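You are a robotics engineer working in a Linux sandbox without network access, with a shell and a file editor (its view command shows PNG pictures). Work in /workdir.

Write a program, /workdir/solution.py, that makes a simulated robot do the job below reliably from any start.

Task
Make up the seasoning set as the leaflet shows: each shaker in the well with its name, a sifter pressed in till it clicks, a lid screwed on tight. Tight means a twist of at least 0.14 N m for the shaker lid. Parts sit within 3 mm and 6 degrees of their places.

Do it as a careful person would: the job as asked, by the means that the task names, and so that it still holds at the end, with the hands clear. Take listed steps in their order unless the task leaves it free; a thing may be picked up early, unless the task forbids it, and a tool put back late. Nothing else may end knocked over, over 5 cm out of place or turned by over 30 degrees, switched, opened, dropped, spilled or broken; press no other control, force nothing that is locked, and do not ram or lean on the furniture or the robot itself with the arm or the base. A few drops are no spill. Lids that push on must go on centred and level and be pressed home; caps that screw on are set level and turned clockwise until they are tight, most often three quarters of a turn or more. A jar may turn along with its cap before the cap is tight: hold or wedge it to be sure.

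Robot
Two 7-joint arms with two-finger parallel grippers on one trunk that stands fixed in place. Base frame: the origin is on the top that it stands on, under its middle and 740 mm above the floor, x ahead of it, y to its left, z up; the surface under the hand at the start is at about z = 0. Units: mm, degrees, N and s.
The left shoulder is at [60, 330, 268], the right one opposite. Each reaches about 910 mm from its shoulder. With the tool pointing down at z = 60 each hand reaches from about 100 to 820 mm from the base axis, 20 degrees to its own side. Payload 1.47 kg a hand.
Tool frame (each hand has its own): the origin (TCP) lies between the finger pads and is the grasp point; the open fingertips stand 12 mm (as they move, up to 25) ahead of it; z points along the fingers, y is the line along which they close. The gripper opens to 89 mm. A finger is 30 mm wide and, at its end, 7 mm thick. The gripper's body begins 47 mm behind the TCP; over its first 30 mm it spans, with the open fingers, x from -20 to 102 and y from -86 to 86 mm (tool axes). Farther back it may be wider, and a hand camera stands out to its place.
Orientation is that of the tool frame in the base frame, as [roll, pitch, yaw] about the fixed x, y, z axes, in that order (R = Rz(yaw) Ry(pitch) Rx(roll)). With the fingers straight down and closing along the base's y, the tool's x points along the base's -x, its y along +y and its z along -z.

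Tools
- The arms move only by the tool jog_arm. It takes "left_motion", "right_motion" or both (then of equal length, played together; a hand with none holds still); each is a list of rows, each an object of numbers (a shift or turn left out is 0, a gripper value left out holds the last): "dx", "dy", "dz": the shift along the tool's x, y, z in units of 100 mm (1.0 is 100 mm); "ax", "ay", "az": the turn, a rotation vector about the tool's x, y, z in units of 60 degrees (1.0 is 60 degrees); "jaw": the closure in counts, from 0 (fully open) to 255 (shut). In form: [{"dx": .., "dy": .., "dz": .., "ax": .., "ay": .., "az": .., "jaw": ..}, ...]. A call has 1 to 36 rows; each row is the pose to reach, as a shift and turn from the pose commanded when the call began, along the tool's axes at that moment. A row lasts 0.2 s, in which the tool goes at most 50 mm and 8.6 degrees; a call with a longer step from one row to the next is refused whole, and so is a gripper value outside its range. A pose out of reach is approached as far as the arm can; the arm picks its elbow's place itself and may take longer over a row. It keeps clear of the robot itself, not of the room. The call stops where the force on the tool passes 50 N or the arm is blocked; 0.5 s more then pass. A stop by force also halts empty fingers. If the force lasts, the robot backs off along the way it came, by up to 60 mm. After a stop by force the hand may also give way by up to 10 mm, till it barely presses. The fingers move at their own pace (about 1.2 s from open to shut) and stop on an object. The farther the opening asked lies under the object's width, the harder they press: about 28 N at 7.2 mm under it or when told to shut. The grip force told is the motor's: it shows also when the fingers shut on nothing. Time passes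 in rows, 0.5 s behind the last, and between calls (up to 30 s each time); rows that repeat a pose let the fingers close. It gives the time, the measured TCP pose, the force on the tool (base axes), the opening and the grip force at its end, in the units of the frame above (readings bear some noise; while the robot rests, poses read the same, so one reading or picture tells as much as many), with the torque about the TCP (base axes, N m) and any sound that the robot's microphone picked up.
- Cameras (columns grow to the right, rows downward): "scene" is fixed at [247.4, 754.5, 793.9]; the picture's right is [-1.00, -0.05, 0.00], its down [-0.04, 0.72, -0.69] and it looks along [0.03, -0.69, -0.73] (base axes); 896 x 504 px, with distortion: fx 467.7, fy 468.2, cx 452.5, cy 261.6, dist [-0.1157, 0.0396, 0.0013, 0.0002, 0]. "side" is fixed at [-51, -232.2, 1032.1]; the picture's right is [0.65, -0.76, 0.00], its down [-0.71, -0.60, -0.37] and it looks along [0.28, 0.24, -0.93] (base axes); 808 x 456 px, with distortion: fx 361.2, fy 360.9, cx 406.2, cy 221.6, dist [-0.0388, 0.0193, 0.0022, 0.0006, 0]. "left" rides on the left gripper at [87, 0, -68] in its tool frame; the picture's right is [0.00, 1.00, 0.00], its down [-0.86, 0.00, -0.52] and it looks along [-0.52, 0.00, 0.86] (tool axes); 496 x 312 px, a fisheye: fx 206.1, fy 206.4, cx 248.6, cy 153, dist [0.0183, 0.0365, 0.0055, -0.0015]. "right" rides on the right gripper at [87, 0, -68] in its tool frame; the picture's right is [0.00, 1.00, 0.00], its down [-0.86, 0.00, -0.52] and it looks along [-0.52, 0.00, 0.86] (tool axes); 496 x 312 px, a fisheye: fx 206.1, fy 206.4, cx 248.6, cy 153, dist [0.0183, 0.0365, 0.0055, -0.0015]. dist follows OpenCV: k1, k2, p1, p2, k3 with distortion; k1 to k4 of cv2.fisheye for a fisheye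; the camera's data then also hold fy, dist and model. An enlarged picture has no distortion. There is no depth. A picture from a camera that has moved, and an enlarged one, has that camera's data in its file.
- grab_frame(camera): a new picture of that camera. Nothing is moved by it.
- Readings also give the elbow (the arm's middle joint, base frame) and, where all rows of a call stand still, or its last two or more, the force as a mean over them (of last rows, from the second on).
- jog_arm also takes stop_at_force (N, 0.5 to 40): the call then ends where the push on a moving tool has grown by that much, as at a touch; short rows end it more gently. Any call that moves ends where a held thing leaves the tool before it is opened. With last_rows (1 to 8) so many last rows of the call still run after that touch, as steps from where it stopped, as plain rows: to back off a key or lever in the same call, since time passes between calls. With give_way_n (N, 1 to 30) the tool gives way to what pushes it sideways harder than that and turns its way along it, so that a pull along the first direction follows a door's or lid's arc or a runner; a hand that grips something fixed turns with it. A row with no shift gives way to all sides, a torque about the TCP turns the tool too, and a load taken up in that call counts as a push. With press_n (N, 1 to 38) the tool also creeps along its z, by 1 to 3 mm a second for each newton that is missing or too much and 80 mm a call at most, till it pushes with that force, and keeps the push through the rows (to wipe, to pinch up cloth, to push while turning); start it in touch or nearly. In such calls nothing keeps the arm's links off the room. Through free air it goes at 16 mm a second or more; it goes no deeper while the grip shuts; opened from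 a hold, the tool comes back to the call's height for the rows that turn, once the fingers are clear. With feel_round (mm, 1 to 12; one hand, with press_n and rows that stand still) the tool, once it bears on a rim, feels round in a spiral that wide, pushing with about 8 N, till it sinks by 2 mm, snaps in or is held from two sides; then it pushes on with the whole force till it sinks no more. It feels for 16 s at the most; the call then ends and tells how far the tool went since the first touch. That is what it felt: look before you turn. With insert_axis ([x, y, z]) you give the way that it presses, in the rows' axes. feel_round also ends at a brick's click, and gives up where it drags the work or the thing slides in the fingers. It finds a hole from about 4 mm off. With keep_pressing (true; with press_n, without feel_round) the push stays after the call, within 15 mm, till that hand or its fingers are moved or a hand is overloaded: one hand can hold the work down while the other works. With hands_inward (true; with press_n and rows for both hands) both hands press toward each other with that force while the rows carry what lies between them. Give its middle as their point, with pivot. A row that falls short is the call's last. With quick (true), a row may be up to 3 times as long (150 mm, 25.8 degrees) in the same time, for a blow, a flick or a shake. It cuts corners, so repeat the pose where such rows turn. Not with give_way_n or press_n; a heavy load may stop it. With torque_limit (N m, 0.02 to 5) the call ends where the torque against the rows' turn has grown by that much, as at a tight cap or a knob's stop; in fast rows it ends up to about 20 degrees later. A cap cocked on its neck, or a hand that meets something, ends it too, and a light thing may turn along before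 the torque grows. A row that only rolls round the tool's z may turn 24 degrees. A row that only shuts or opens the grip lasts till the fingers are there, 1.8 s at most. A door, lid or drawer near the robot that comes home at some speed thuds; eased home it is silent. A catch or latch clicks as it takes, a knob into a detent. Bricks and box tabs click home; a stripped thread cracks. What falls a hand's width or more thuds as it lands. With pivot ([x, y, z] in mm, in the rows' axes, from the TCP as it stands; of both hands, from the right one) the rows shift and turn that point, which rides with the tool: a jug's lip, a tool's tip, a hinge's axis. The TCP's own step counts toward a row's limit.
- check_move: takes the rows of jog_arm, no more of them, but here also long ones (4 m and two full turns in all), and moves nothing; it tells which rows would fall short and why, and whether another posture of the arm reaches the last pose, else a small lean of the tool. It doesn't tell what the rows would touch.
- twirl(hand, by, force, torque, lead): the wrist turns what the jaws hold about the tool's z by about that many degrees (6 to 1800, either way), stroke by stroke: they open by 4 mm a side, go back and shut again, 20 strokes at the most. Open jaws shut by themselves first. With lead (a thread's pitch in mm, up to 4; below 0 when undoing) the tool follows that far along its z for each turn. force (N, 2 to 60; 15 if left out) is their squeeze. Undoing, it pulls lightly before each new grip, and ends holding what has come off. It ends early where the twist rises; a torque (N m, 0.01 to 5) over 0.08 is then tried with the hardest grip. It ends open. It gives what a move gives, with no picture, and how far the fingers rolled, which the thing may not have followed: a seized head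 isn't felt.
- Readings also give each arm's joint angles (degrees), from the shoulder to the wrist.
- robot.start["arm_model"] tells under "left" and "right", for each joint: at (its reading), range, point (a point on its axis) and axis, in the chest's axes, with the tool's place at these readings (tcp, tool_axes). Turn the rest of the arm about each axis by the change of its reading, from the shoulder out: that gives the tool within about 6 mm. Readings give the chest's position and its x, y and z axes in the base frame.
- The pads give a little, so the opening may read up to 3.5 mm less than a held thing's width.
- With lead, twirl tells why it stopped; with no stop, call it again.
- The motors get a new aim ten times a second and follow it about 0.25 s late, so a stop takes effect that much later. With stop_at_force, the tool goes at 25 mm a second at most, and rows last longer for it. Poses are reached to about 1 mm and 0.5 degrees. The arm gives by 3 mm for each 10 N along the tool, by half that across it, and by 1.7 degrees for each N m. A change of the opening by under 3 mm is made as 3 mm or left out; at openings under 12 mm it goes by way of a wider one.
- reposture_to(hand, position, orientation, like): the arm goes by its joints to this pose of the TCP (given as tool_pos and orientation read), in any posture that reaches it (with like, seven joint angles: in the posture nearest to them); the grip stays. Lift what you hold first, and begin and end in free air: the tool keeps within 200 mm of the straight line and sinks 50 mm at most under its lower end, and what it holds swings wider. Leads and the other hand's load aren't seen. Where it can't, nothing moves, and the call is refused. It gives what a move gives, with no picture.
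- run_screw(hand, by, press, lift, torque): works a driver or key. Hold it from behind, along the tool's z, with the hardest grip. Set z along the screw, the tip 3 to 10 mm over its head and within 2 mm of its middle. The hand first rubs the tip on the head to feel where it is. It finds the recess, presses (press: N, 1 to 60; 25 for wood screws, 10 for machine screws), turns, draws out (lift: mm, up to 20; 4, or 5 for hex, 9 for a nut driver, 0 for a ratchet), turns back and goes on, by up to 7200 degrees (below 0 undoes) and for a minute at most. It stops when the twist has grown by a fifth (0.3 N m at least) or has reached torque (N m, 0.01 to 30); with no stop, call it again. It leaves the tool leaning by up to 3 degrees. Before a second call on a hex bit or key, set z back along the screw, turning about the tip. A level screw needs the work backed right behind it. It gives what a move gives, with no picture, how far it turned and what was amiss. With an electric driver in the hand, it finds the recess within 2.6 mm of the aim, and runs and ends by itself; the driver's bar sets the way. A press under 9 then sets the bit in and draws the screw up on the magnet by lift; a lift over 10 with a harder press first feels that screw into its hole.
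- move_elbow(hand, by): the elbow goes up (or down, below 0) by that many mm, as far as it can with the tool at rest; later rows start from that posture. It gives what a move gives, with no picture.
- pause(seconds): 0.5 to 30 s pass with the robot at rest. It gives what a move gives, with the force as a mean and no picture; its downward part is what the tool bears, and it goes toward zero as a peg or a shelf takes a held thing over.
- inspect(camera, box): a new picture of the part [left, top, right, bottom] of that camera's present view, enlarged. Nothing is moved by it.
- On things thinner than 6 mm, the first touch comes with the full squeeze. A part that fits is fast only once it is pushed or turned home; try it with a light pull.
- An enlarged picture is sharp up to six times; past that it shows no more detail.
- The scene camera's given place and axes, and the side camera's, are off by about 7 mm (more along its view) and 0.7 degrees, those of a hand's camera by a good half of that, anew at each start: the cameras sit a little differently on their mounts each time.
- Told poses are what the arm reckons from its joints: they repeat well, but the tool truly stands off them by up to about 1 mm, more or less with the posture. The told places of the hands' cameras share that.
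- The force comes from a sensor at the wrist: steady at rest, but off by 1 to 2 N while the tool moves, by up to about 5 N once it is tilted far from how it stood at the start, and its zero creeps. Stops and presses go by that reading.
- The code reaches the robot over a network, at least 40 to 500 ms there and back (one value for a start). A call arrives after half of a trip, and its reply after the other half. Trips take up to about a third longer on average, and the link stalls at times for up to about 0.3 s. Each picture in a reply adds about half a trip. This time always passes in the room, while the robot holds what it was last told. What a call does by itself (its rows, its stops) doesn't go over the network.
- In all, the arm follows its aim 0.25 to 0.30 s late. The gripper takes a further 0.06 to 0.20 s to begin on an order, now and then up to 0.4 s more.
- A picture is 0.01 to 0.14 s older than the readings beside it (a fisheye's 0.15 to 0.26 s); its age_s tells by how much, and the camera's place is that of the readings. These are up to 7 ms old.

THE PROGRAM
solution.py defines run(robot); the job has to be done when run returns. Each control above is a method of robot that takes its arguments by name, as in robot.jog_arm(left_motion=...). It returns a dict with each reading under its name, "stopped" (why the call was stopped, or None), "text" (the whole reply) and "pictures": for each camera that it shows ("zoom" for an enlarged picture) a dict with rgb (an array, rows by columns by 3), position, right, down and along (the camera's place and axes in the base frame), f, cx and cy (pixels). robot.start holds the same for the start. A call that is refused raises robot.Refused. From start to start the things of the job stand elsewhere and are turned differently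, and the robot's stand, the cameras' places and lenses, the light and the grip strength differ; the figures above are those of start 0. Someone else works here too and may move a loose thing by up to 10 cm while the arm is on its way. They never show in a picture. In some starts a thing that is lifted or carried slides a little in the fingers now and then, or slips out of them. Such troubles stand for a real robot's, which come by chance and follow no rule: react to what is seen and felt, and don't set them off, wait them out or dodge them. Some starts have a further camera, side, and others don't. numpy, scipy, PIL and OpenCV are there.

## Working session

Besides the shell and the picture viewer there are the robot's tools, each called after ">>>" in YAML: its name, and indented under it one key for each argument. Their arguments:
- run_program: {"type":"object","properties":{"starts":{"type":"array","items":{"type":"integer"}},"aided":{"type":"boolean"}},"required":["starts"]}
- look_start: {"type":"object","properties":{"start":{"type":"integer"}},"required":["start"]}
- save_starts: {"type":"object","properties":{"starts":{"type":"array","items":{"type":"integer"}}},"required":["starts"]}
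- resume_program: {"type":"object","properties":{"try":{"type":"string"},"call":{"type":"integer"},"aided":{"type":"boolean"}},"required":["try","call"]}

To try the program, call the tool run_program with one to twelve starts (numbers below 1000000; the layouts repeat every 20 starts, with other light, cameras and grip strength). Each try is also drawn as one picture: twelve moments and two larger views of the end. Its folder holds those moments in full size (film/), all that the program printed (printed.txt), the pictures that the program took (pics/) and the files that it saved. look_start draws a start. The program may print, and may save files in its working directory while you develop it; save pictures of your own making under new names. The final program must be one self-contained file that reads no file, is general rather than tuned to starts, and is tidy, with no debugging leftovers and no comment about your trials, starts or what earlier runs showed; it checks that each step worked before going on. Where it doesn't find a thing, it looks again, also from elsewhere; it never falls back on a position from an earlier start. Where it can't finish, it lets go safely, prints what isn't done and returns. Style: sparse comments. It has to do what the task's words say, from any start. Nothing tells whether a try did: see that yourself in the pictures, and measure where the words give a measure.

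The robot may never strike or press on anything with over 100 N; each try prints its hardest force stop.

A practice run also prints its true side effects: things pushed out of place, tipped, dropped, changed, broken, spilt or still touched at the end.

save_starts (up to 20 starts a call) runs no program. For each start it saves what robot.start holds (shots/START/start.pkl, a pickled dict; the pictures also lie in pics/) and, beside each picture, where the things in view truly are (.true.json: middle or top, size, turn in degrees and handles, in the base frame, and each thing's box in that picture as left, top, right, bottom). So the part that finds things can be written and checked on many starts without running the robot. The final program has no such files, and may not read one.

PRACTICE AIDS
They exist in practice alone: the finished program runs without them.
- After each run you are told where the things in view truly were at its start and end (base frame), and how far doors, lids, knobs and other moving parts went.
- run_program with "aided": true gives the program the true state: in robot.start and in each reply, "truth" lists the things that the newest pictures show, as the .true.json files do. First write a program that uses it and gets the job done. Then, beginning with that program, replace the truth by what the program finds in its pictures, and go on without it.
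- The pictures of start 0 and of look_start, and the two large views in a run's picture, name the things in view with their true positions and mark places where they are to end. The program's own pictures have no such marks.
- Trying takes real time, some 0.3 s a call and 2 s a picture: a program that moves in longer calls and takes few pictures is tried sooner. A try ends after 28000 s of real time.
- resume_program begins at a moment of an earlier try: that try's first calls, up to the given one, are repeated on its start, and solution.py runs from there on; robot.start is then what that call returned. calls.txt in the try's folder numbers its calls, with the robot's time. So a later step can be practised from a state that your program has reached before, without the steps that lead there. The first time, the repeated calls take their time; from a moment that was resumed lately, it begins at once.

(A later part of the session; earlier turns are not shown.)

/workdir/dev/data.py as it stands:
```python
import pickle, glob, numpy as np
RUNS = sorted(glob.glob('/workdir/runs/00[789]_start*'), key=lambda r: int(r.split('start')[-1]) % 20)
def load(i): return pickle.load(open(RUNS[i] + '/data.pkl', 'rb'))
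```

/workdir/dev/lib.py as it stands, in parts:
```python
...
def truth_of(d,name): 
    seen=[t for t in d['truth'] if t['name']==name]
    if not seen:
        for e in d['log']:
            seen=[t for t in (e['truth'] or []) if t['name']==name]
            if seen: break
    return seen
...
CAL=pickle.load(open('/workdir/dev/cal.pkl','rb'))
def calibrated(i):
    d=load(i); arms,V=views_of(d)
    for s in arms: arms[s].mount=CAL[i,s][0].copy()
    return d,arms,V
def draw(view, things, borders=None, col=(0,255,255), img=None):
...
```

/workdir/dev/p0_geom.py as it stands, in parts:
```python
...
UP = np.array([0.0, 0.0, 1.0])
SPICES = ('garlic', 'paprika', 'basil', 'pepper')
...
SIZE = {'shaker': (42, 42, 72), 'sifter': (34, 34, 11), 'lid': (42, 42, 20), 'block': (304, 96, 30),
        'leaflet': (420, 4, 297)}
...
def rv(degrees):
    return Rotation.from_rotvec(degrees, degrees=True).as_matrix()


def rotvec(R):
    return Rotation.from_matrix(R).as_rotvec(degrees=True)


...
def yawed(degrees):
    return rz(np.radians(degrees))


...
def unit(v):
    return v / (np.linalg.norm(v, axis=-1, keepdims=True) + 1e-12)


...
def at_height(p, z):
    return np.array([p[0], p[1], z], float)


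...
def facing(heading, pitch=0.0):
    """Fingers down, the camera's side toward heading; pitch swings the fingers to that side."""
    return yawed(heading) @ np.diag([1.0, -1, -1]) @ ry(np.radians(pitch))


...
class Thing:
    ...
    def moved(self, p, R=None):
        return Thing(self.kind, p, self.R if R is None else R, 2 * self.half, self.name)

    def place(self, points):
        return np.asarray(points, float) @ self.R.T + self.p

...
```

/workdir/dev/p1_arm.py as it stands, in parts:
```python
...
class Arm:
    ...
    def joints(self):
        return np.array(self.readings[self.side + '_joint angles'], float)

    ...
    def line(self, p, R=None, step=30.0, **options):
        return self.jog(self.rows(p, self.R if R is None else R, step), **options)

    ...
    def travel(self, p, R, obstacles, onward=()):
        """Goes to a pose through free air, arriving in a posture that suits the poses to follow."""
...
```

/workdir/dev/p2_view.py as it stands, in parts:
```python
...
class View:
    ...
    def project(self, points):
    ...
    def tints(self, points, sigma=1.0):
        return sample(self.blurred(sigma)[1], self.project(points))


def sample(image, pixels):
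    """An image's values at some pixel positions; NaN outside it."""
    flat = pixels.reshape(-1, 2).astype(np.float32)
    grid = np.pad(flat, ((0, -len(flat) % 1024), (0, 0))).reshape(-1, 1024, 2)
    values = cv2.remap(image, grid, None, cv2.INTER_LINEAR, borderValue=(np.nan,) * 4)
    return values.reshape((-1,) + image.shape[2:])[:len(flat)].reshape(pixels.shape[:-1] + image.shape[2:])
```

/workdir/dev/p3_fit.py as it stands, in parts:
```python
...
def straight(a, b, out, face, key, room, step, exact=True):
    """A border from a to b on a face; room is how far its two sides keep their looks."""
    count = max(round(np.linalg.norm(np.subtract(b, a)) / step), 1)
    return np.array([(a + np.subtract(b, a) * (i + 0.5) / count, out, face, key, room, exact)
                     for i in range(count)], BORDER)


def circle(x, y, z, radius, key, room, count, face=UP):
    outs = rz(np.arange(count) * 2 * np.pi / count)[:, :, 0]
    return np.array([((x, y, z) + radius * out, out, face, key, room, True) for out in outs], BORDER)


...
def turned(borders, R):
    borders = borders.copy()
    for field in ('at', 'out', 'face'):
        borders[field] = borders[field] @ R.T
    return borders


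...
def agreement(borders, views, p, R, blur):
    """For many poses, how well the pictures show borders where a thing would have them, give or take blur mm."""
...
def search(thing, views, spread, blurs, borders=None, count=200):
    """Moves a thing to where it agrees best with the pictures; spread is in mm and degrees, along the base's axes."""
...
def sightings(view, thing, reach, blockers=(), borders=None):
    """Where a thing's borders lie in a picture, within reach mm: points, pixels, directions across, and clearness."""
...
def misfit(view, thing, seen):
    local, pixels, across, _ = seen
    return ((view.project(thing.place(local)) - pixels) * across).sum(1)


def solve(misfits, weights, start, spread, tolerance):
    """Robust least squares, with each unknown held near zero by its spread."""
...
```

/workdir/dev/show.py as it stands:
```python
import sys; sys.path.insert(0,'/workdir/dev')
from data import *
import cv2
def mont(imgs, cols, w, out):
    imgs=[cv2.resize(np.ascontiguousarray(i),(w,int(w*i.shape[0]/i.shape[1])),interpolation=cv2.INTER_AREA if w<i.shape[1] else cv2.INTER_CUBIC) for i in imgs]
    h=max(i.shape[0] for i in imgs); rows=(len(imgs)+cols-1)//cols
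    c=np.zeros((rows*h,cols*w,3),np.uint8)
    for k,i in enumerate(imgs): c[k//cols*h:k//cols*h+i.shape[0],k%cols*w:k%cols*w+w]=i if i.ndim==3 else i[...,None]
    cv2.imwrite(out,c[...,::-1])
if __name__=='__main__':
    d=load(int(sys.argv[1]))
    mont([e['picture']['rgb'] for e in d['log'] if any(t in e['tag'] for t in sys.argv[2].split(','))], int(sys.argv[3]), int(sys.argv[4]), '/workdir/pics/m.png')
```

```bash
cd /workdir && head -16 runs/010_start108/printed.txt | cut -c1-300; python3 - <<'E'
import sys; sys.path.insert(0,'dev')
from show import *
d=load(8); P=d['start']['pictures']
ims=[P['side']['rgb']]; print(P['side']['position'])
d=load(13); P=d['start']['pictures']; print(P['side']['position']); ims.append(P['side']['rgb'])
import glob
from PIL import Image
fs=sorted(glob.glob('runs/010_start108/film/*')); print(fs)
ims+=[np.array(Image.open(f).convert('RGB')) for f in (fs[3],fs[-3])]
mont(ims,2,800,'pics/m.png')
E
```

```text
ok right [440, -300, 300] [  9. -19.  -4. 124.  -1.  75. -14.] [14.8, -340.9, 561.9]
ok left [330, 100, 200] [ 43. -20.  -2. 142.  -1.  58.  12.] [23.0, 368.0, 561.2]
ok left [184, -48, 145] [ 60.  -7.  12. 140.   2.  48.  61.] [57.9, 311.8, 564.9]
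ok left [163, -31, 145] [ 61. -12.  13. 144.   4.  48. 121.] [45.0, 332.2, 565.0]
  refused hop [ 147. -126.  145.] -> [ 116. -220.  145.] [180.   0. -10.] from [ 64.   5.  16. 126.  -2.  50. 101.] like [ 79.  21.   6. 104.  -3.  55.  76.]
    left hand would fall short: row 1 (row 1: the arm would meet the other arm; short by 39.0 mm and 11.0 degrees; no clear posture reaches the last pose from here; it does with the tool turned by [-17.0, 25.0, 0.0] degrees about the base axes)
no left [116, -220, 145] reposture_to was refused: it found no wa
  refused hop [ 147. -126.  145.] -> [  85. -215.  100.] [180.   0.   0.] from [ 64.   5.  16. 126.  -2.  50. 101.] like [ 81.  23.   7. 109.  -4.  48.  90.]
    left hand would fall short: row 1 (row 1: the arm would meet the other arm; short by 48.0 mm and 8.0 degrees; no clear posture reaches the last pose from here; it does with the tool turned by [-30.0, 0.0, 0.0] degrees about the base axes)
no left [85, -215, 100] reposture_to was refused: it found no wa
  refused hop [ 147. -126.  145.] -> [  53. -179.  100.] [180.   0.   0.] from [ 64.   5.  16. 126.  -2.  50. 101.] like [ 80.  17.  11. 118.  -5.  45.  94.]
    left hand would fall short: row 1 (row 1: the arm would meet the other arm; short by 41.0 mm and 7.0 degrees; no clear posture reaches the last pose from here; it does with the tool turned by [-15.0, 0.0, 0.0] degrees about the base axes)
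no left [53, -179, 100] reposture_to was refused: it found no wa
  refused hop [ 147. -126.  145.] -> [  99. -174.  122.] [-180.   -0.   10.] from [ 64.   5.  16. 126.  -2.  50. 101.] like [ 76.  14.  10. 117.  -3.  48.  98.]
    every row is in reach
no left [42, -217, 100] reposture_to was refused: it found no wa
[ -78.6  -51.1 1082.8]
[ 375.2  336.  1467.6]
['runs/010_start108/film/00_0s.png', 'runs/010_start108/film/01_7s.png', 'runs/010_start108/film/02_7s.png', 'runs/010_start108/film/03_12s.png', 'runs/010_start108/film/04_18s.png', 'runs/010_start108/film/05_23s.png', 'runs/010_start108/film/06_23s.png', 'runs/010_start108/film/07_29s.png', 'runs/010_start108/film/08_34s.png', 'runs/010_start108/film/09_43s.png', 'runs/010_start108/film/10_43s.png', 'runs/010_start108/film/11_46s.png']
```

View /workdir/pics/m.png

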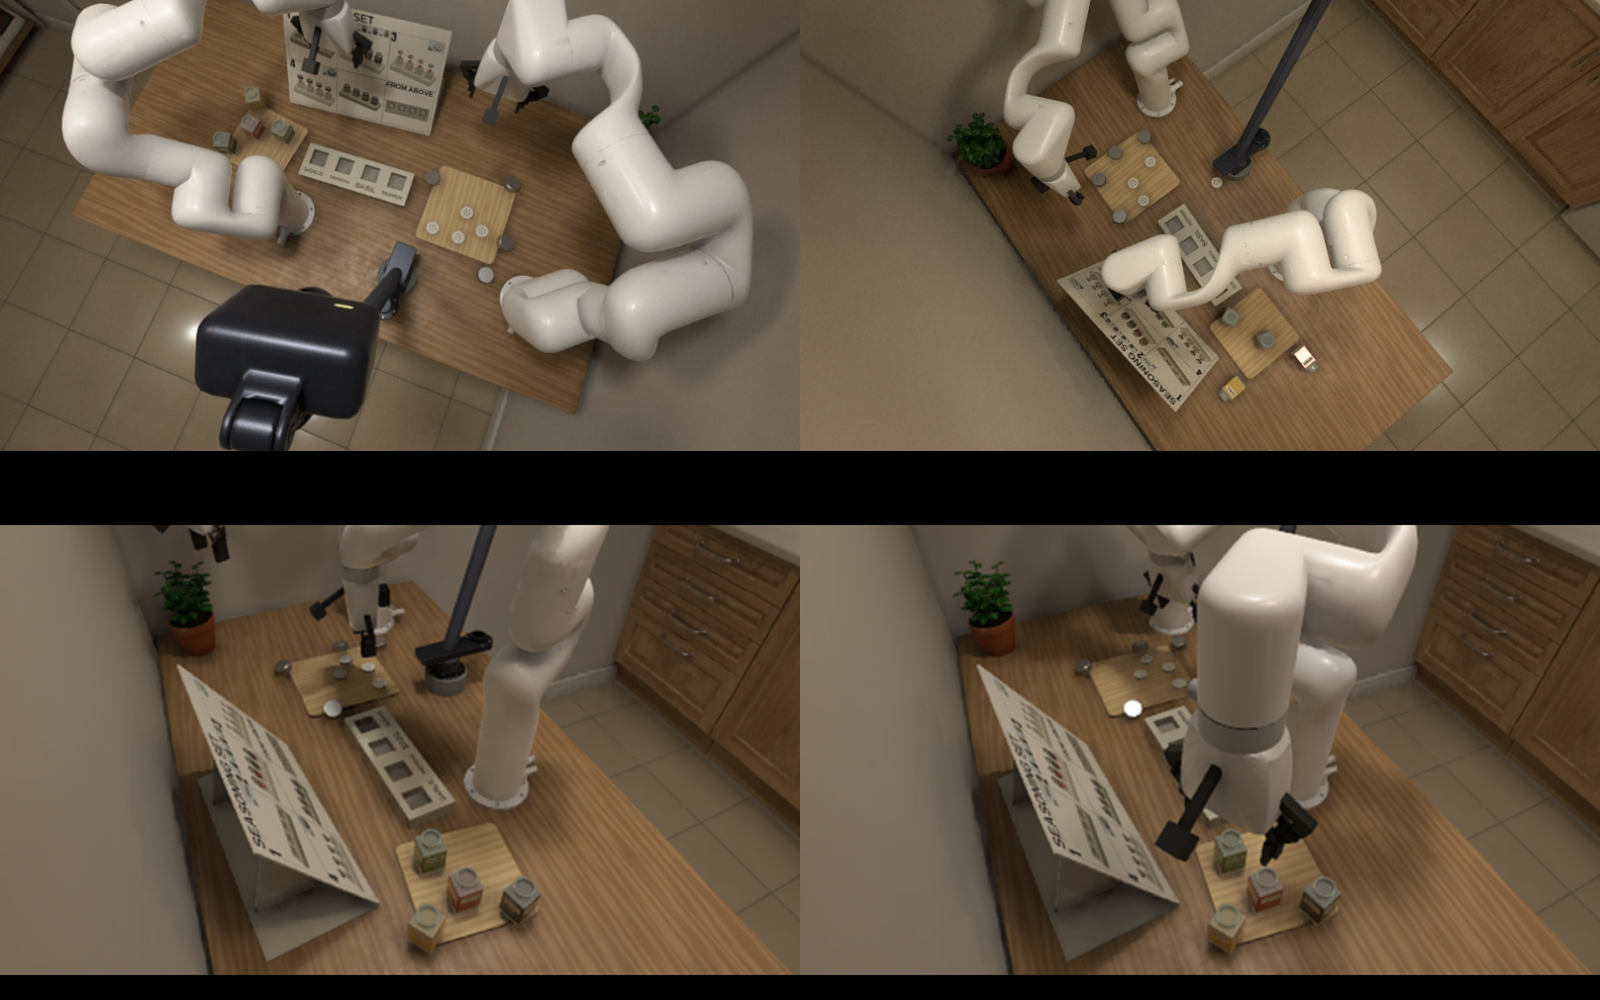

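```bash
cd /workdir
cat > dev/e_reach.py <<'E'

def run(robot):
    readings = dict(robot.start)
    L, Rr = (Arm(robot, s, readings) for s in ('left','right'))
    obs=[Thing('leaflet',[480,274,133],yawed(-84)@rv([-27,0,0]))]
    def probe(arm,p,R):
        whole=np.r_[arm.R.T@(np.array(p)-arm.p)/100, rotvec(arm.R.T@R)/60]
        r=robot.check_move(**{arm.side+'_motion':[dict(zip(('dx','dy','dz','ax','ay','az'),whole.tolist()))]})
        return r['text'].replace('\n',' | ').replace('hand would fall short: row 1 (row 1:','')[:110]
    def go(arm,p,R):
        try: arm.travel(p,R,obs); print('ok',arm.side,p,arm.joints.round(),np.round(readings[arm.side+'_elbow'])); return True
        except Trouble as e: print('no',arm.side,p,str(e)[:40])
    def err(arm,p,R): return str((arm.p-p).round(1))+str(rotvec(arm.R@R.T).round(1))
    def descend(arm,p,R,zs):
        out='  '+err(arm,p,R)
        for z,kw in zs:
            q=at_height(p,z); r=arm.line(q,R,**kw); out+=' >'+err(arm,q,R)+(r['stopped'] or '')
        print(out, arm.joints.round())
    go(Rr,[440,-300,300],facing(20))
    for a in (3,93,-87):
        p=np.array([225,315,140.]); R=facing(a)
        if go(L,p,R):
            print('  ',probe(L,at_height(p,68),R))
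            descend(L,p,R,[(95,{}),(95,{}),(68,dict(step=4,stop_at_force=8)),(140,{})])
    p=np.array([235,100,140.]); R=facing(3)
    if go(L,p,R): descend(L,p,R,[(95,{}),(95,{}),(68,dict(step=4,stop_at_force=8)),(140,{})])
    go(L,[330,560,300],facing(30))
    p=np.array([225,315,150.])
    for a in (90,30,-30):
        R=facing(a)
        if go(Rr,p,R): descend(Rr,p,R,[(120,{}),(120,{}),(105,dict(step=3,stop_at_force=8)),(150,{})])
    go(Rr,[225,315,105],facing(0))
    for a in (60,100,140,179,-60,-100): print('  roll',a,probe(Rr,Rr.p,facing(a)))
    p=np.array([235,100,150.]); R=facing(30)
    if go(Rr,p,R): descend(Rr,p,R,[(120,{}),(120,{}),(105,dict(step=3,stop_at_force=8)),(150,{})])
    for d in ([0.5,0,0],[0.5,0,0],[0,0.5,0],[0,0.5,0],[-0.3,0,0],[0,-0.3,0],[2,0,0]):
        p0=Rr.p; Rr.line(p0+d); print('  step',d,(Rr.p-p0).round(1))
E
cat dev/p0_geom.py dev/p1_arm.py dev/p2_view.py dev/e_reach.py > solution.py
```

```text
(no output)
```

>>> run_program:
  starts: [108]
  aided: true

```text
start 108: the program ran to its end; ended at 104 s after 78 calls; force stops 0; side effects: none; picture: runs/011_start108/film.png
truly, at the start (base frame, mm): seasoning block middle [219.0, 202.0, 15.0], turned -87.0 degrees; garlic shaker middle [322.0, 554.0, 46.0], turned -58.0 degrees; paprika shaker middle [241.0, 523.0, 46.0], turned -4.0 degrees; basil shaker middle [259.0, 437.0, 46.0], turned -95.0 degrees; pepper shaker middle [171.0, 573.0, 46.0], turned 106.0 degrees; sifter middle [153.0, -43.0, 16.0], turned 90.0 degrees; sifter middle [153.0, -115.0, 16.0], turned 90.0 degrees; sifter middle [191.0, -169.0, 16.0], turned 14.0 degrees; sifter middle [225.0, -115.0, 16.0], turned 90.0 degrees; shaker lid middle [85.0, -215.0, 10.0], turned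 -155.0 degrees; shaker lid middle [345.0, -205.0, 16.0], turned 24.0 degrees; shaker lid middle [284.0, 3.0, 17.0], turned -174.0 degrees; shaker lid middle [184.0, -236.0, 16.0], turned -64.0 degrees; seasoning set leaflet middle [480.0, 274.0, 133.0], turned -84.0 degrees; lid board middle [225.0, -115.0, 5.0], turned -90.0 degrees; shaker board middle [220.0, 489.0, 5.0], turned -98.0 degrees
truly, at the end (base frame, mm): seasoning block middle [219.0, 202.0, 15.0], turned -87.0 degrees; garlic shaker middle [322.0, 554.0, 46.0], turned -58.0 degrees; paprika shaker middle [241.0, 523.0, 46.0], turned -4.0 degrees; basil shaker middle [259.0, 437.0, 46.0], turned -95.0 degrees; pepper shaker middle [171.0, 573.0, 46.0], turned 106.0 degrees; sifter middle [153.0, -43.0, 16.0], turned 90.0 degrees; sifter middle [153.0, -115.0, 16.0], turned 90.0 degrees; sifter middle [191.0, -169.0, 16.0], turned 14.0 degrees; sifter middle [225.0, -115.0, 16.0], turned 90.0 degrees; shaker lid middle [85.0, -215.0, 10.0], turned -155.0 degrees; shaker lid middle [345.0, -205.0, 16.0], turned 24.0 degrees; shaker lid middle [284.0, 3.0, 17.0], turned -174.0 degrees; shaker lid middle [184.0, -236.0, 16.0], turned -64.0 degrees; lid board middle [225.0, -115.0, 5.0], turned -90.0 degrees; seasoning set leaflet middle [480.0, 274.0, 133.0], turned -84.0 degrees; shaker board middle [220.0, 489.0, 5.0], turned -98.0 degrees
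.6][ 0.1 -0.1  0.1] >[-0.1 -1.1 -0.3][-0.2 -0.   0. ] >[0.2 0.4 0. ][-0.1 -0.2  0. ] [ 59. -98. -48. 173. -49. 103. 147.]
ok left [225. 315. 140.] [ 14. -72. -10. 178. -10.  74. -73.] [-192.  403.  409.]
   every row is in reach
  [-0.2 -0.2 -0.2][0.1 0.1 0. ] >[ 0.5  0.  -0.1][-0.2 -0.1  0. ] >[ 0.3 -0.3  0.3][-0.1 -0.1  0. ] >[-0.6  0.7 -0.1][ 0.  -0.1  0.1] >[0.1 0.  0.2][0.4 0.  0.1] [ 62. -99. -48. 173. -50. 104. -31.]
ok left [235. 100. 140.] [ 47. -29.   6. 160.   4.  50.  53.] [-10. 399. 549.]
  [-0.3 -0.3 -0.4][ 0.2  0.  -0.3] >[-0.1  0.8  0. ][-0.2  0.1  0.2] >[ 0.5 -1.1  0.3][ 0.1 -0.2  0.2] >[-0.1  0.7  0.2][-0.3  0.1 -0.3] >[-0.2 -0.1 -0.4][0.2 0.1 0.2] [ 48. -29.   5. 160.   3.  50.  53.]
ok left [330, 560, 300] [-27. -25. -11. 129.  -5.  76.  -6.] [-13. 305. 556.]
ok right [225. 315. 150.] [ 74.  44.   3.  66.  -2.  70. -14.] [124. -97. 442.]
  [ 0.1 -0.1 -0.4][0.1 0.1 0. ] >[-0.5  0.6  1.5][0.1 0.1 0. ] >[ 0.4 -0.3 -0.1][-0.2 -0.4  0. ] >[ 0.   0.1 -0.6][ 0.   0.1 -0. ] >[ 0.4 -0.4 -0.8][ 0.   0.1 -0. ] [ 74.  44.   3.  66.  -2.  70. -13.]
ok right [225. 315. 150.] [75. 44.  0. 66. -0. 70. 46.] [120. -96. 442.]
  [ 0.4 -0.1  0.5][0.1 0.1 0. ] >[-0.8  0.2 -0.1][-0.1  0.1  0.1] >[ 0.2 -0.4 -0.1][0.1 0.1 0.1] >[0.7 0.6 0.2][-0.1  0.1  0.1] >[-1.  -0.3 -0.7][-0.2 -0.4 -0.4] [76. 44.  0. 66. -1. 70. 46.]
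ok right [225. 315. 150.] [ 78.  44.  -4.  66.   3.  70. 104.] [113. -94. 442.]
  [ 0.   0.4 -0.3][ 0.1 -0.1 -0. ] >[ 0.2 -0.1  1.9][ 0.1 -0.1 -0. ] >[ 0.2  0.1 -1. ][ 0.1 -0.1 -0. ] >[ 0.  -0.5 -0.4][-0.4  0.1 -0. ] >[-0.1 -0.2 -0.6][ 0.1 -0.1 -0. ] [ 78.  44.  -4.  66.   3.  70. 104.]
ok right [225, 315, 105] [75. 46.  1. 70. -1. 64. 76.] [124. -90. 432.]
  roll 60 every row is in reach
  roll 100 every row is in reach
  roll 140 every row is in reach
  roll 179 right  the arm would meet the other arm; short by 0.0 mm and 28.0 degrees; no clear posture reaches the last p
  roll -60 every row is in reach
  roll -100 every row is in reach
ok right [235. 100. 150.] [ 64.   4.   3. 126.   0.  50.  38.] [  89. -262.  556.]
  [ 0.1 -0.9 -0.1][ 0.4  0.1 -0.1] >[0.2 0.5 0.5][-0.6  0.   0. ] >[ 0.2  0.1 -0.7][-0.1 -0.3 -0. ] >[-0.2  0.6 -0.1][ 0.1  0.2 -0.1] >[-0.7 -0.6  0.9][0.3 0.2 0. ] [ 64.   4.   4. 126.  -0.  50.  38.]
  step [0.5, 0, 0] [ 1.1 -0.4 -0.3]
  step [0.5, 0, 0] [0.5 0.8 0.1]
  step [0, 0.5, 0] [0. 0. 0.]
  step [0, 0.5, 0] [0. 0. 0.]
  step [-0.3, 0, 0] [-1.1  0.5 -0.2]
  step [0, -0.3, 0] [0.1 0.  0. ]
  step [2, 0, 0] [2.6 0.1 0. ]
```

```bash
cd /workdir && cat runs/011_start108/printed.txt | cut -c1-300
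```

```text
ok right [440, -300, 300] [  9. -19.  -4. 124.  -1.  75. -14.] [  14. -341.  562.]
ok left [225. 315. 140.] [  8. -72.  -4. 178.  -4.  73.  11.] [-198.  372.  410.]
   every row is in reach
  [-0.3  0.   0.2][-0.2 -0.1 -0. ] >[-0.2  0.  -0.6][ 0.1  0.1 -0.1] >[ 0.7 -0.3  0.6][ 0.2  0.  -0.1] >[-0.1  0.4 -0.3][-0.2 -0.  -0. ] >[-0.1 -0.3 -0.2][ 0.  -0.1  0. ] [ 60. -98. -48. 173. -49. 103.  58.]
ok left [225. 315. 140.] [ 12. -71.  -8. 178.  -8.  74. 105.] [-194.  391.  411.]
   every row is in reach
  [ 0.2 -0.3  0. ][0.1 0.  0.2] >[-0.3  0.4 -0.4][-0.1  0.1 -0.3] >[0.2 0.3 0.6][ 0.1 -0.1  0.1] >[-0.1 -1.1 -0.3][-0.2 -0.   0. ] >[0.2 0.4 0. ][-0.1 -0.2  0. ] [ 59. -98. -48. 173. -49. 103. 147.]
ok left [225. 315. 140.] [ 14. -72. -10. 178. -10.  74. -73.] [-192.  403.  409.]
   every row is in reach
  [-0.2 -0.2 -0.2][0.1 0.1 0. ] >[ 0.5  0.  -0.1][-0.2 -0.1  0. ] >[ 0.3 -0.3  0.3][-0.1 -0.1  0. ] >[-0.6  0.7 -0.1][ 0.  -0.1  0.1] >[0.1 0.  0.2][0.4 0.  0.1] [ 62. -99. -48. 173. -50. 104. -31.]
ok left [235. 100. 140.] [ 47. -29.   6. 160.   4.  50.  53.] [-10. 399. 549.]
  [-0.3 -0.3 -0.4][ 0.2  0.  -0.3] >[-0.1  0.8  0. ][-0.2  0.1  0.2] >[ 0.5 -1.1  0.3][ 0.1 -0.2  0.2] >[-0.1  0.7  0.2][-0.3  0.1 -0.3] >[-0.2 -0.1 -0.4][0.2 0.1 0.2] [ 48. -29.   5. 160.   3.  50.  53.]
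ok left [330, 560, 300] [-27. -25. -11. 129.  -5.  76.  -6.] [-13. 305. 556.]
ok right [225. 315. 150.] [ 74.  44.   3.  66.  -2.  70. -14.] [124. -97. 442.]
  [ 0.1 -0.1 -0.4][0.1 0.1 0. ] >[-0.5  0.6  1.5][0.1 0.1 0. ] >[ 0.4 -0.3 -0.1][-0.2 -0.4  0. ] >[ 0.   0.1 -0.6][ 0.   0.1 -0. ] >[ 0.4 -0.4 -0.8][ 0.   0.1 -0. ] [ 74.  44.   3.  66.  -2.  70. -13.]
ok right [225. 315. 150.] [75. 44.  0. 66. -0. 70. 46.] [120. -96. 442.]
  [ 0.4 -0.1  0.5][0.1 0.1 0. ] >[-0.8  0.2 -0.1][-0.1  0.1  0.1] >[ 0.2 -0.4 -0.1][0.1 0.1 0.1] >[0.7 0.6 0.2][-0.1  0.1  0.1] >[-1.  -0.3 -0.7][-0.2 -0.4 -0.4] [76. 44.  0. 66. -1. 70. 46.]
ok right [225. 315. 150.] [ 78.  44.  -4.  66.   3.  70. 104.] [113. -94. 442.]
  [ 0.   0.4 -0.3][ 0.1 -0.1 -0. ] >[ 0.2 -0.1  1.9][ 0.1 -0.1 -0. ] >[ 0.2  0.1 -1. ][ 0.1 -0.1 -0. ] >[ 0.  -0.5 -0.4][-0.4  0.1 -0. ] >[-0.1 -0.2 -0.6][ 0.1 -0.1 -0. ] [ 78.  44.  -4.  66.   3.  70. 104.]
ok right [225, 315, 105] [75. 46.  1. 70. -1. 64. 76.] [124. -90. 432.]
  roll 60 every row is in reach
  roll 100 every row is in reach
  roll 140 every row is in reach
  roll 179 right  the arm would meet the other arm; short by 0.0 mm and 28.0 degrees; no clear posture reaches the last p
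  roll -60 every row is in reach
  roll -100 every row is in reach
ok right [235. 100. 150.] [ 64.   4.   3. 126.   0.  50.  38.] [  89. -262.  556.]
  [ 0.1 -0.9 -0.1][ 0.4  0.1 -0.1] >[0.2 0.5 0.5][-0.6  0.   0. ] >[ 0.2  0.1 -0.7][-0.1 -0.3 -0. ] >[-0.2  0.6 -0.1][ 0.1  0.2 -0.1] >[-0.7 -0.6  0.9][0.3 0.2 0. ] [ 64.   4.   4. 126.  -0.  50.  38.]
  step [0.5, 0, 0] [ 1.1 -0.4 -0.3]
  step [0.5, 0, 0] [0.5 0.8 0.1]
  step [0, 0.5, 0] [0. 0. 0.]
  step [0, 0.5, 0] [0. 0. 0.]
  step [-0.3, 0, 0] [-1.1  0.5 -0.2]
  step [0, -0.3, 0] [0.1 0.  0. ]
  step [2, 0, 0] [2.6 0.1 0. ]
```

```bash
cd /workdir
cat > dev/p4_find.py <<'E'
# ---------------------------------------------------------------- finding things

def resting(kind):
    """Turns in which a thing may lie, with the height of its middle over what bears it."""
    if kind == 'shaker':
        turns = [yawed(a) @ rv([0, tilt, 0]) for tilt, step in ((0, 15), (22, 30), (48, 24), (70, 20), (90, 15))
                 for a in range(0, 360 if tilt else 90, step)]
    else:
        turns = [yawed(a) @ rv([0, tilt, 0]) for tilt, step in ((0, 360), (22, 60), (42, 45)) for a in range(0, 360, step)]
    turns = np.array(turns)
    return turns, np.abs(turns[:, 2, ::2]) @ SIZE[kind][::2] / 2
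E
cat > dev/t_sh2.py <<'E'
from lib import *
rng=np.random.default_rng(1); out={}; ims=[]
turns,hs=resting('shaker')
for i in range(20):
    d,arms,V=calibrated(i)
    for n in SPICES:
        t=truth_of(d,n+' shaker')[0]; vs=[v for v in V if v.tag==n+' shaker']; t0=time.time()
        c=np.array(t['centre'])+np.r_[rng.uniform(-8,8,2),0]
        g=np.stack(np.meshgrid(np.arange(-14,15,7),np.arange(-14,15,7),[0,10]),-1).reshape(-1,3)
        P=(g[:,None]+np.c_[np.tile(c[:2],(len(hs),1)),hs]).reshape(-1,3); R=np.tile(turns,(len(g),1,1))
        sc=agreement(BORDERS['shaker'][::3],vs,P,R,5)
        cands=[search(Thing('shaker',P[k],R[k]),vs,(3,3,3,7,7,7),(5,4,3,3,2),BORDERS['shaker'][::2],120) for k in np.argsort(-sc)[:5]]
        b=max(cands,key=lambda c:c.score)
        b=search(b,vs,(1.5,1.5,1.5,3,3,3),(2.5,2,1.5,1.2,1,1)); f=fit(b,vs,(3,3,3,6,6,6))
        e=f.p-t['centre']-(CAL[i,'left'][1]-truth_of(d,'seasoning block')[0]['centre'])
        out[i,n]=(f.p,f.R)
        if t['tilt']>3 or np.abs(e).max()>1.6 or f.tilt>2:
            print(i,n,'tilt',t['tilt'],round(f.tilt,1),e,'score %.2f match %.2f'%(b.score,f.match),np.array([c.score for c in cands]),'%.1fs'%(time.time()-t0)); ims.append(draw(vs[0],[f]))
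pickle.dump(out,open('shakers.pkl','wb'))
mont(ims[:18],6,300,'../pics/m.png')
E
cd dev && python3 t_sh2.py
```

```text
0 paprika tilt 0 1.1 [-1.89 -0.36 -0.5 ] score 0.25 match 0.70 [0.28 0.26 0.14 0.09 0.07] 1.2s
0 basil tilt 90 89.8 [-0.52 -1.46 -0.02] score 0.17 match 0.66 [0.2  0.2  0.2  0.2  0.19] 1.2s
1 basil tilt 90 89.6 [ 0.31 -0.12 -0.12] score 0.21 match 0.88 [0.24 0.24 0.22 0.24 0.23] 1.0s
2 garlic tilt 0 2.7 [-1.7  -1.17  0.05] score 0.08 match 0.53 [0.04 0.05 0.08 0.03 0.04] 1.0s
7 garlic tilt 90 90.1 [ 0.62 -1.19  0.62] score 0.15 match 0.61 [0.17 0.17 0.17 0.17 0.1 ] 0.8s
7 pepper tilt 0 1.7 [-0.62 -1.61 -0.45] score 0.15 match 0.64 [0.09 0.09 0.05 0.01 0.13] 0.9s
11 paprika tilt 90 90.2 [ 1.04 -0.04  0.81] score 0.20 match 0.61 [0.23 0.23 0.23 0.23 0.23] 1.1s
12 paprika tilt 74 73.8 [ 0.08 -0.02  0.86] score 0.17 match 0.57 [0.2  0.2  0.14 0.21 0.07] 0.8s
13 garlic tilt 90 89.7 [ 0.23 -0.04  0.37] score 0.16 match 0.66 [0.19 0.19 0.19 0.19 0.19] 1.0s
13 paprika tilt 90 89.6 [-0.23  0.6   0.47] score 0.24 match 0.67 [0.27 0.27 0.26 0.25 0.27] 0.8s
14 garlic tilt 0 2.4 [-0.59  0.78 -0.17] score 0.07 match 0.61 [0.09 0.   0.03 0.02 0.03] 1.0s
14 basil tilt 21 20.5 [-0.14  0.77  0.07] score 0.12 match 0.61 [0.03 0.07 0.11 0.11 0.04] 1.0s
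15 garlic tilt 90 89.7 [ 0.71 -0.07  0.98] score 0.15 match 0.63 [0.19 0.19 0.17 0.18 0.19] 0.8s
15 pepper tilt 90 90.0 [1.04 0.56 0.26] score 0.15 match 0.62 [0.17 0.17 0.17 0.17 0.08] 0.8s
17 garlic tilt 54 53.1 [0.29 0.42 0.47] score 0.12 match 0.55 [0.14 0.14 0.12 0.15 0.01] 1.0s
17 basil tilt 90 90.7 [0.   0.11 1.46] score 0.13 match 0.54 [0.15 0.15 0.15 0.04 0.14] 1.0s
19 garlic tilt 90 90.1 [-0.34  0.27  0.36] score 0.14 match 0.60 [0.16 0.16 0.12 0.16 0.16] 1.1s
```

View /workdir/pics/m.png

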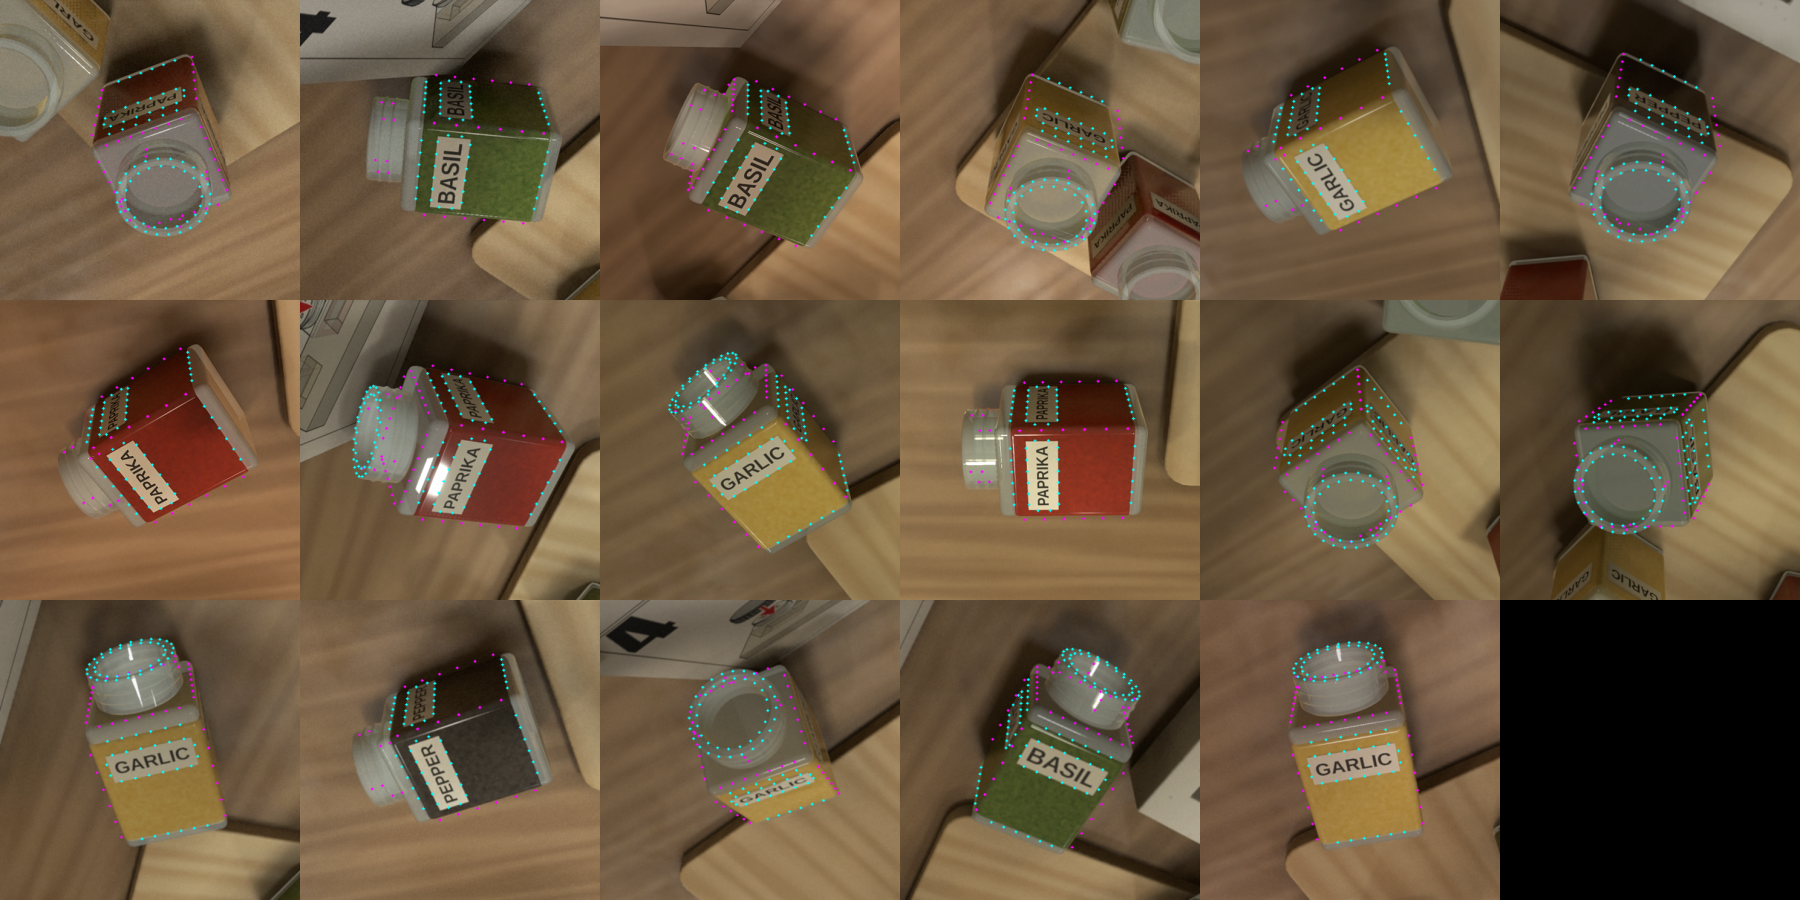

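```bash
cd /workdir/dev && cat > t_reg.py <<'E'
from lib import *
S=pickle.load(open('shakers.pkl','rb'))
D=[]
for i in range(20):
    d,arms,V=calibrated(i)
    for n in SPICES:
        t=truth_of(d,n+' shaker')[0]
        D.append([n,Thing('shaker',*S[i,n]),[v for v in V if v.tag==n+' shaker'],t['tilt']])
front,side=np.array([1,0,0]),np.array([0,1,0])
def four(b): return np.concatenate([turned(b,yawed(90*k)) for k in range(4)])
G={'ltop':four(straight((21,-15,10),(21,15,10),UP,front,PALE,3,3)),'lbot':four(straight((21,-15,-2.3),(21,15,-2.3),-UP,front,PALE,3,3)),
 'ctop':four(straight((21,-16,17),(21,16,17),-UP,front,PALE,4,3)),'cbot':four(straight((21,-16,-29.5),(21,16,-29.5),UP,front,PALE,3,3)),
 'lside':four(np.concatenate([straight((21,16.1*s,-1),(21,16.1*s,9),s*side,front,PALE,2,2.5) for s in (-1,1)])),
 'outer':circle(0,0,36,16.9,PALE,2,24),'inner':circle(0,0,36,13.3,np.negative(LIGHT),2,24)}
for it in range(3):
    B=np.concatenate(list(G.values()))
    for e in D:
        t=e[1]
        if e[3]<3: t=t.moved(t.p,yawed(t.yaw))
        e[1]=fit(t,e[2],(3,3,3,0,0,3) if e[3]<3 else (3,3,3,5,5,5),(1.5,1.0),borders=B)
    for g,b in G.items():
        A=[];r=[];W=[]
        for n,t,vs,_ in D:
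            for v in vs:
                s=sightings(v,t,1.0,borders=b)
                if not len(s[0]): continue
                idx=[np.argmin(np.abs(b['at']-a).sum(1)) for a in s[0]]
                P=t.place(s[0]); base=v.project(P)
                A.append(np.c_[[((v.project(P+b[f][idx]@t.R.T*0.1)-base)*s[2]).sum(1)*10 for f in ('out','face')]].T); r.append(-misfit(v,t,s)); W.append(s[3])
        A=np.vstack(A);r=np.concatenate(r);W=np.concatenate(W);x=np.zeros(2)
        for _ in range(5):
            w=W/(1+((r-A@x)/0.3)**2)**2; x=np.linalg.solve(A.T*w@A+np.eye(2)*2,A.T*w@r)
        b['at']+=x[0]*b['out']+x[1]*b['face']
        if it==2: print(g,b['at'][0],'step',x,'clear %.2f'%W.mean(),'res %.2f'%np.sqrt((w*(r-A@x)**2).sum()/w.sum()))
print('tilt of upright, free fit:',np.percentile([fit(t,vs,(3,3,3,5,5,5),(1.5,1),borders=B).tilt for n,t,vs,tl in D if tl<3],[50,90,100]), 'z',np.mean([t.p[2] for n,t,vs,tl in D if tl<3]),np.std([t.p[2] for n,t,vs,tl in D if tl<3]), 'lying z',np.mean([t.p[2] for n,t,vs,tl in D if tl==90]))
G['cside']=four(np.concatenate([straight((21,20*s,-28),(21,20*s,14),s*side,front,ANY,6,8) for s in (-1,1)]))
G['shoulder']=four(straight((20,-17,22),(20,17,22),front,UP,GREY,6,5))
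for g,b in G.items():
    line=g.ljust(9)
    for sp in SPICES:
        F=[]
        for n,t,vs,_ in D:
            if n!=sp: continue
            for v in vs:
                P=t.place(b['at']); ok=(unit(v.position-P)*(b['face']@t.R.T)).sum(1)>0.3; st=(b['out']*np.minimum(b['room'],3)[:,None]*0.6)@t.R.T
                F.append((v.tints(P-st,2)-v.tints(P+st,2))[ok])
        F=np.vstack(F); line+=str(np.nanmedian(F,0))
    print(line)
E
python3 t_reg.py
```

```text
Traceback (most recent call last):
  File "/workdir/dev/t_reg.py", line 25, in <module>
    s=sightings(v,t,1.0,borders=b)
  File "/workdir/dev/p3_fit.py", line 111, in sightings
    inner, outer = (sum(sample(colours, line + (side * across + 2 * shift * along)[:, None] * sigma) for shift in (-1, 0, 1))
    ^^^^^^^^^^^^
  File "/workdir/dev/p3_fit.py", line 111, in <genexpr>
    inner, outer = (sum(sample(colours, line + (side * across + 2 * shift * along)[:, None] * sigma) for shift in (-1, 0, 1))
                    ~~~^^^^^^^^^^^^^^^^^^^^^^^^^^^^^^^^^^^^^^^^^^^^^^^^^^^^^^^^^^^^^^^^^^^^^^^^^^^^^^^^^^^^^^^^^^^^^^^^^^^^^^
  File "/workdir/dev/p3_fit.py", line 111, in <genexpr>
    inner, outer = (sum(sample(colours, line + (side * across + 2 * shift * along)[:, None] * sigma) for shift in (-1, 0, 1))
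                        ~~~~~~^^^^^^^^^^^^^^^^^^^^^^^^^^^^^^^^^^^^^^^^^^^^^^^^^^^^^^^^^^^^^^^^^^^^^^
  File "/workdir/dev/p2_view.py", line 66, in sample
    values = cv2.remap(image, grid, None, cv2.INTER_LINEAR, borderValue=(np.nan,) * 4)
cv2.error: OpenCV(4.12.0) /io/opencv/modules/imgproc/src/imgwarp.cpp:1703: error: (-215:Assertion failed) !_map1.empty() in function 'remap'
```

```bash
cd /workdir/dev && sed -i 's/np.pad(flat, ((0, -len(flat) % 1024), (0, 0)))/np.pad(flat, ((0, 256 - len(flat) % 256), (0, 0)))/; s/reshape(-1, 1024, 2)/reshape(-1, 256, 2)/' p2_view.py && python3 t_reg.py
```

```text
ltop [ 21.21 -13.5   10.42] step [0.09 0.04] clear 1.00 res 0.07
lbot [ 21.22 -13.5   -1.7 ] step [-0.06  0.02] clear 0.99 res 0.06
ctop [ 20.46 -14.55  16.  ] step [ 0.02 -0.01] clear 1.00 res 0.08
cbot [ 20.65 -14.55 -30.41] step [-0.09 -0.03] clear 0.99 res 0.07
lside [ 21.34 -16.06   0.25] step [-0.  0.] clear 0.98 res 0.09
outer [16.98  0.   36.1 ] step [0.   0.01] clear 0.89 res 0.13
inner [13.7   0.   35.35] step [0.01 0.  ] clear 0.86 res 0.13
tilt of upright, free fit: [0.11 0.22 0.37] z 45.8487335912511 0.28989544553212676 lying z 21.70967681101329
ltop     [ 0.3   0.53 -0.15][0.63 0.57 0.11][ 0.55  0.32 -0.2 ][ 0.59  0.16 -0.02]
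lbot     [ 0.28  0.53 -0.15][0.57 0.53 0.1 ][ 0.51  0.34 -0.2 ][ 0.59  0.17 -0.03]
ctop     [ 0.14  0.4  -0.11][0.45 0.62 0.09][ 0.35  0.3  -0.18][ 0.45  0.2  -0.02]
cbot     [ 0.18  0.5  -0.13][0.56 0.52 0.08][ 0.52  0.35 -0.18][ 0.59  0.23 -0.03]
lside    [ 0.3   0.57 -0.16][0.62 0.61 0.11][ 0.6   0.32 -0.22][ 0.68  0.2  -0.03]
outer    [ 0.17  0.17 -0.01][ 0.17  0.17 -0.01][ 0.22  0.15 -0.02][ 0.21  0.16 -0.01]
inner    [-0.15 -0.13  0.02][-0.27 -0.09 -0.03][-0.26 -0.04  0.03][-0.3  -0.02  0.01]
cside    [-0.07 -0.27  0.11][-0.44 -0.41 -0.1 ][-0.35 -0.16  0.15][-0.49 -0.1   0.02]
shoulder [ 0.15  0.22 -0.01][ 0.14  0.26 -0.01][ 0.19  0.25 -0.02][ 0.21  0.25 -0.01]
```

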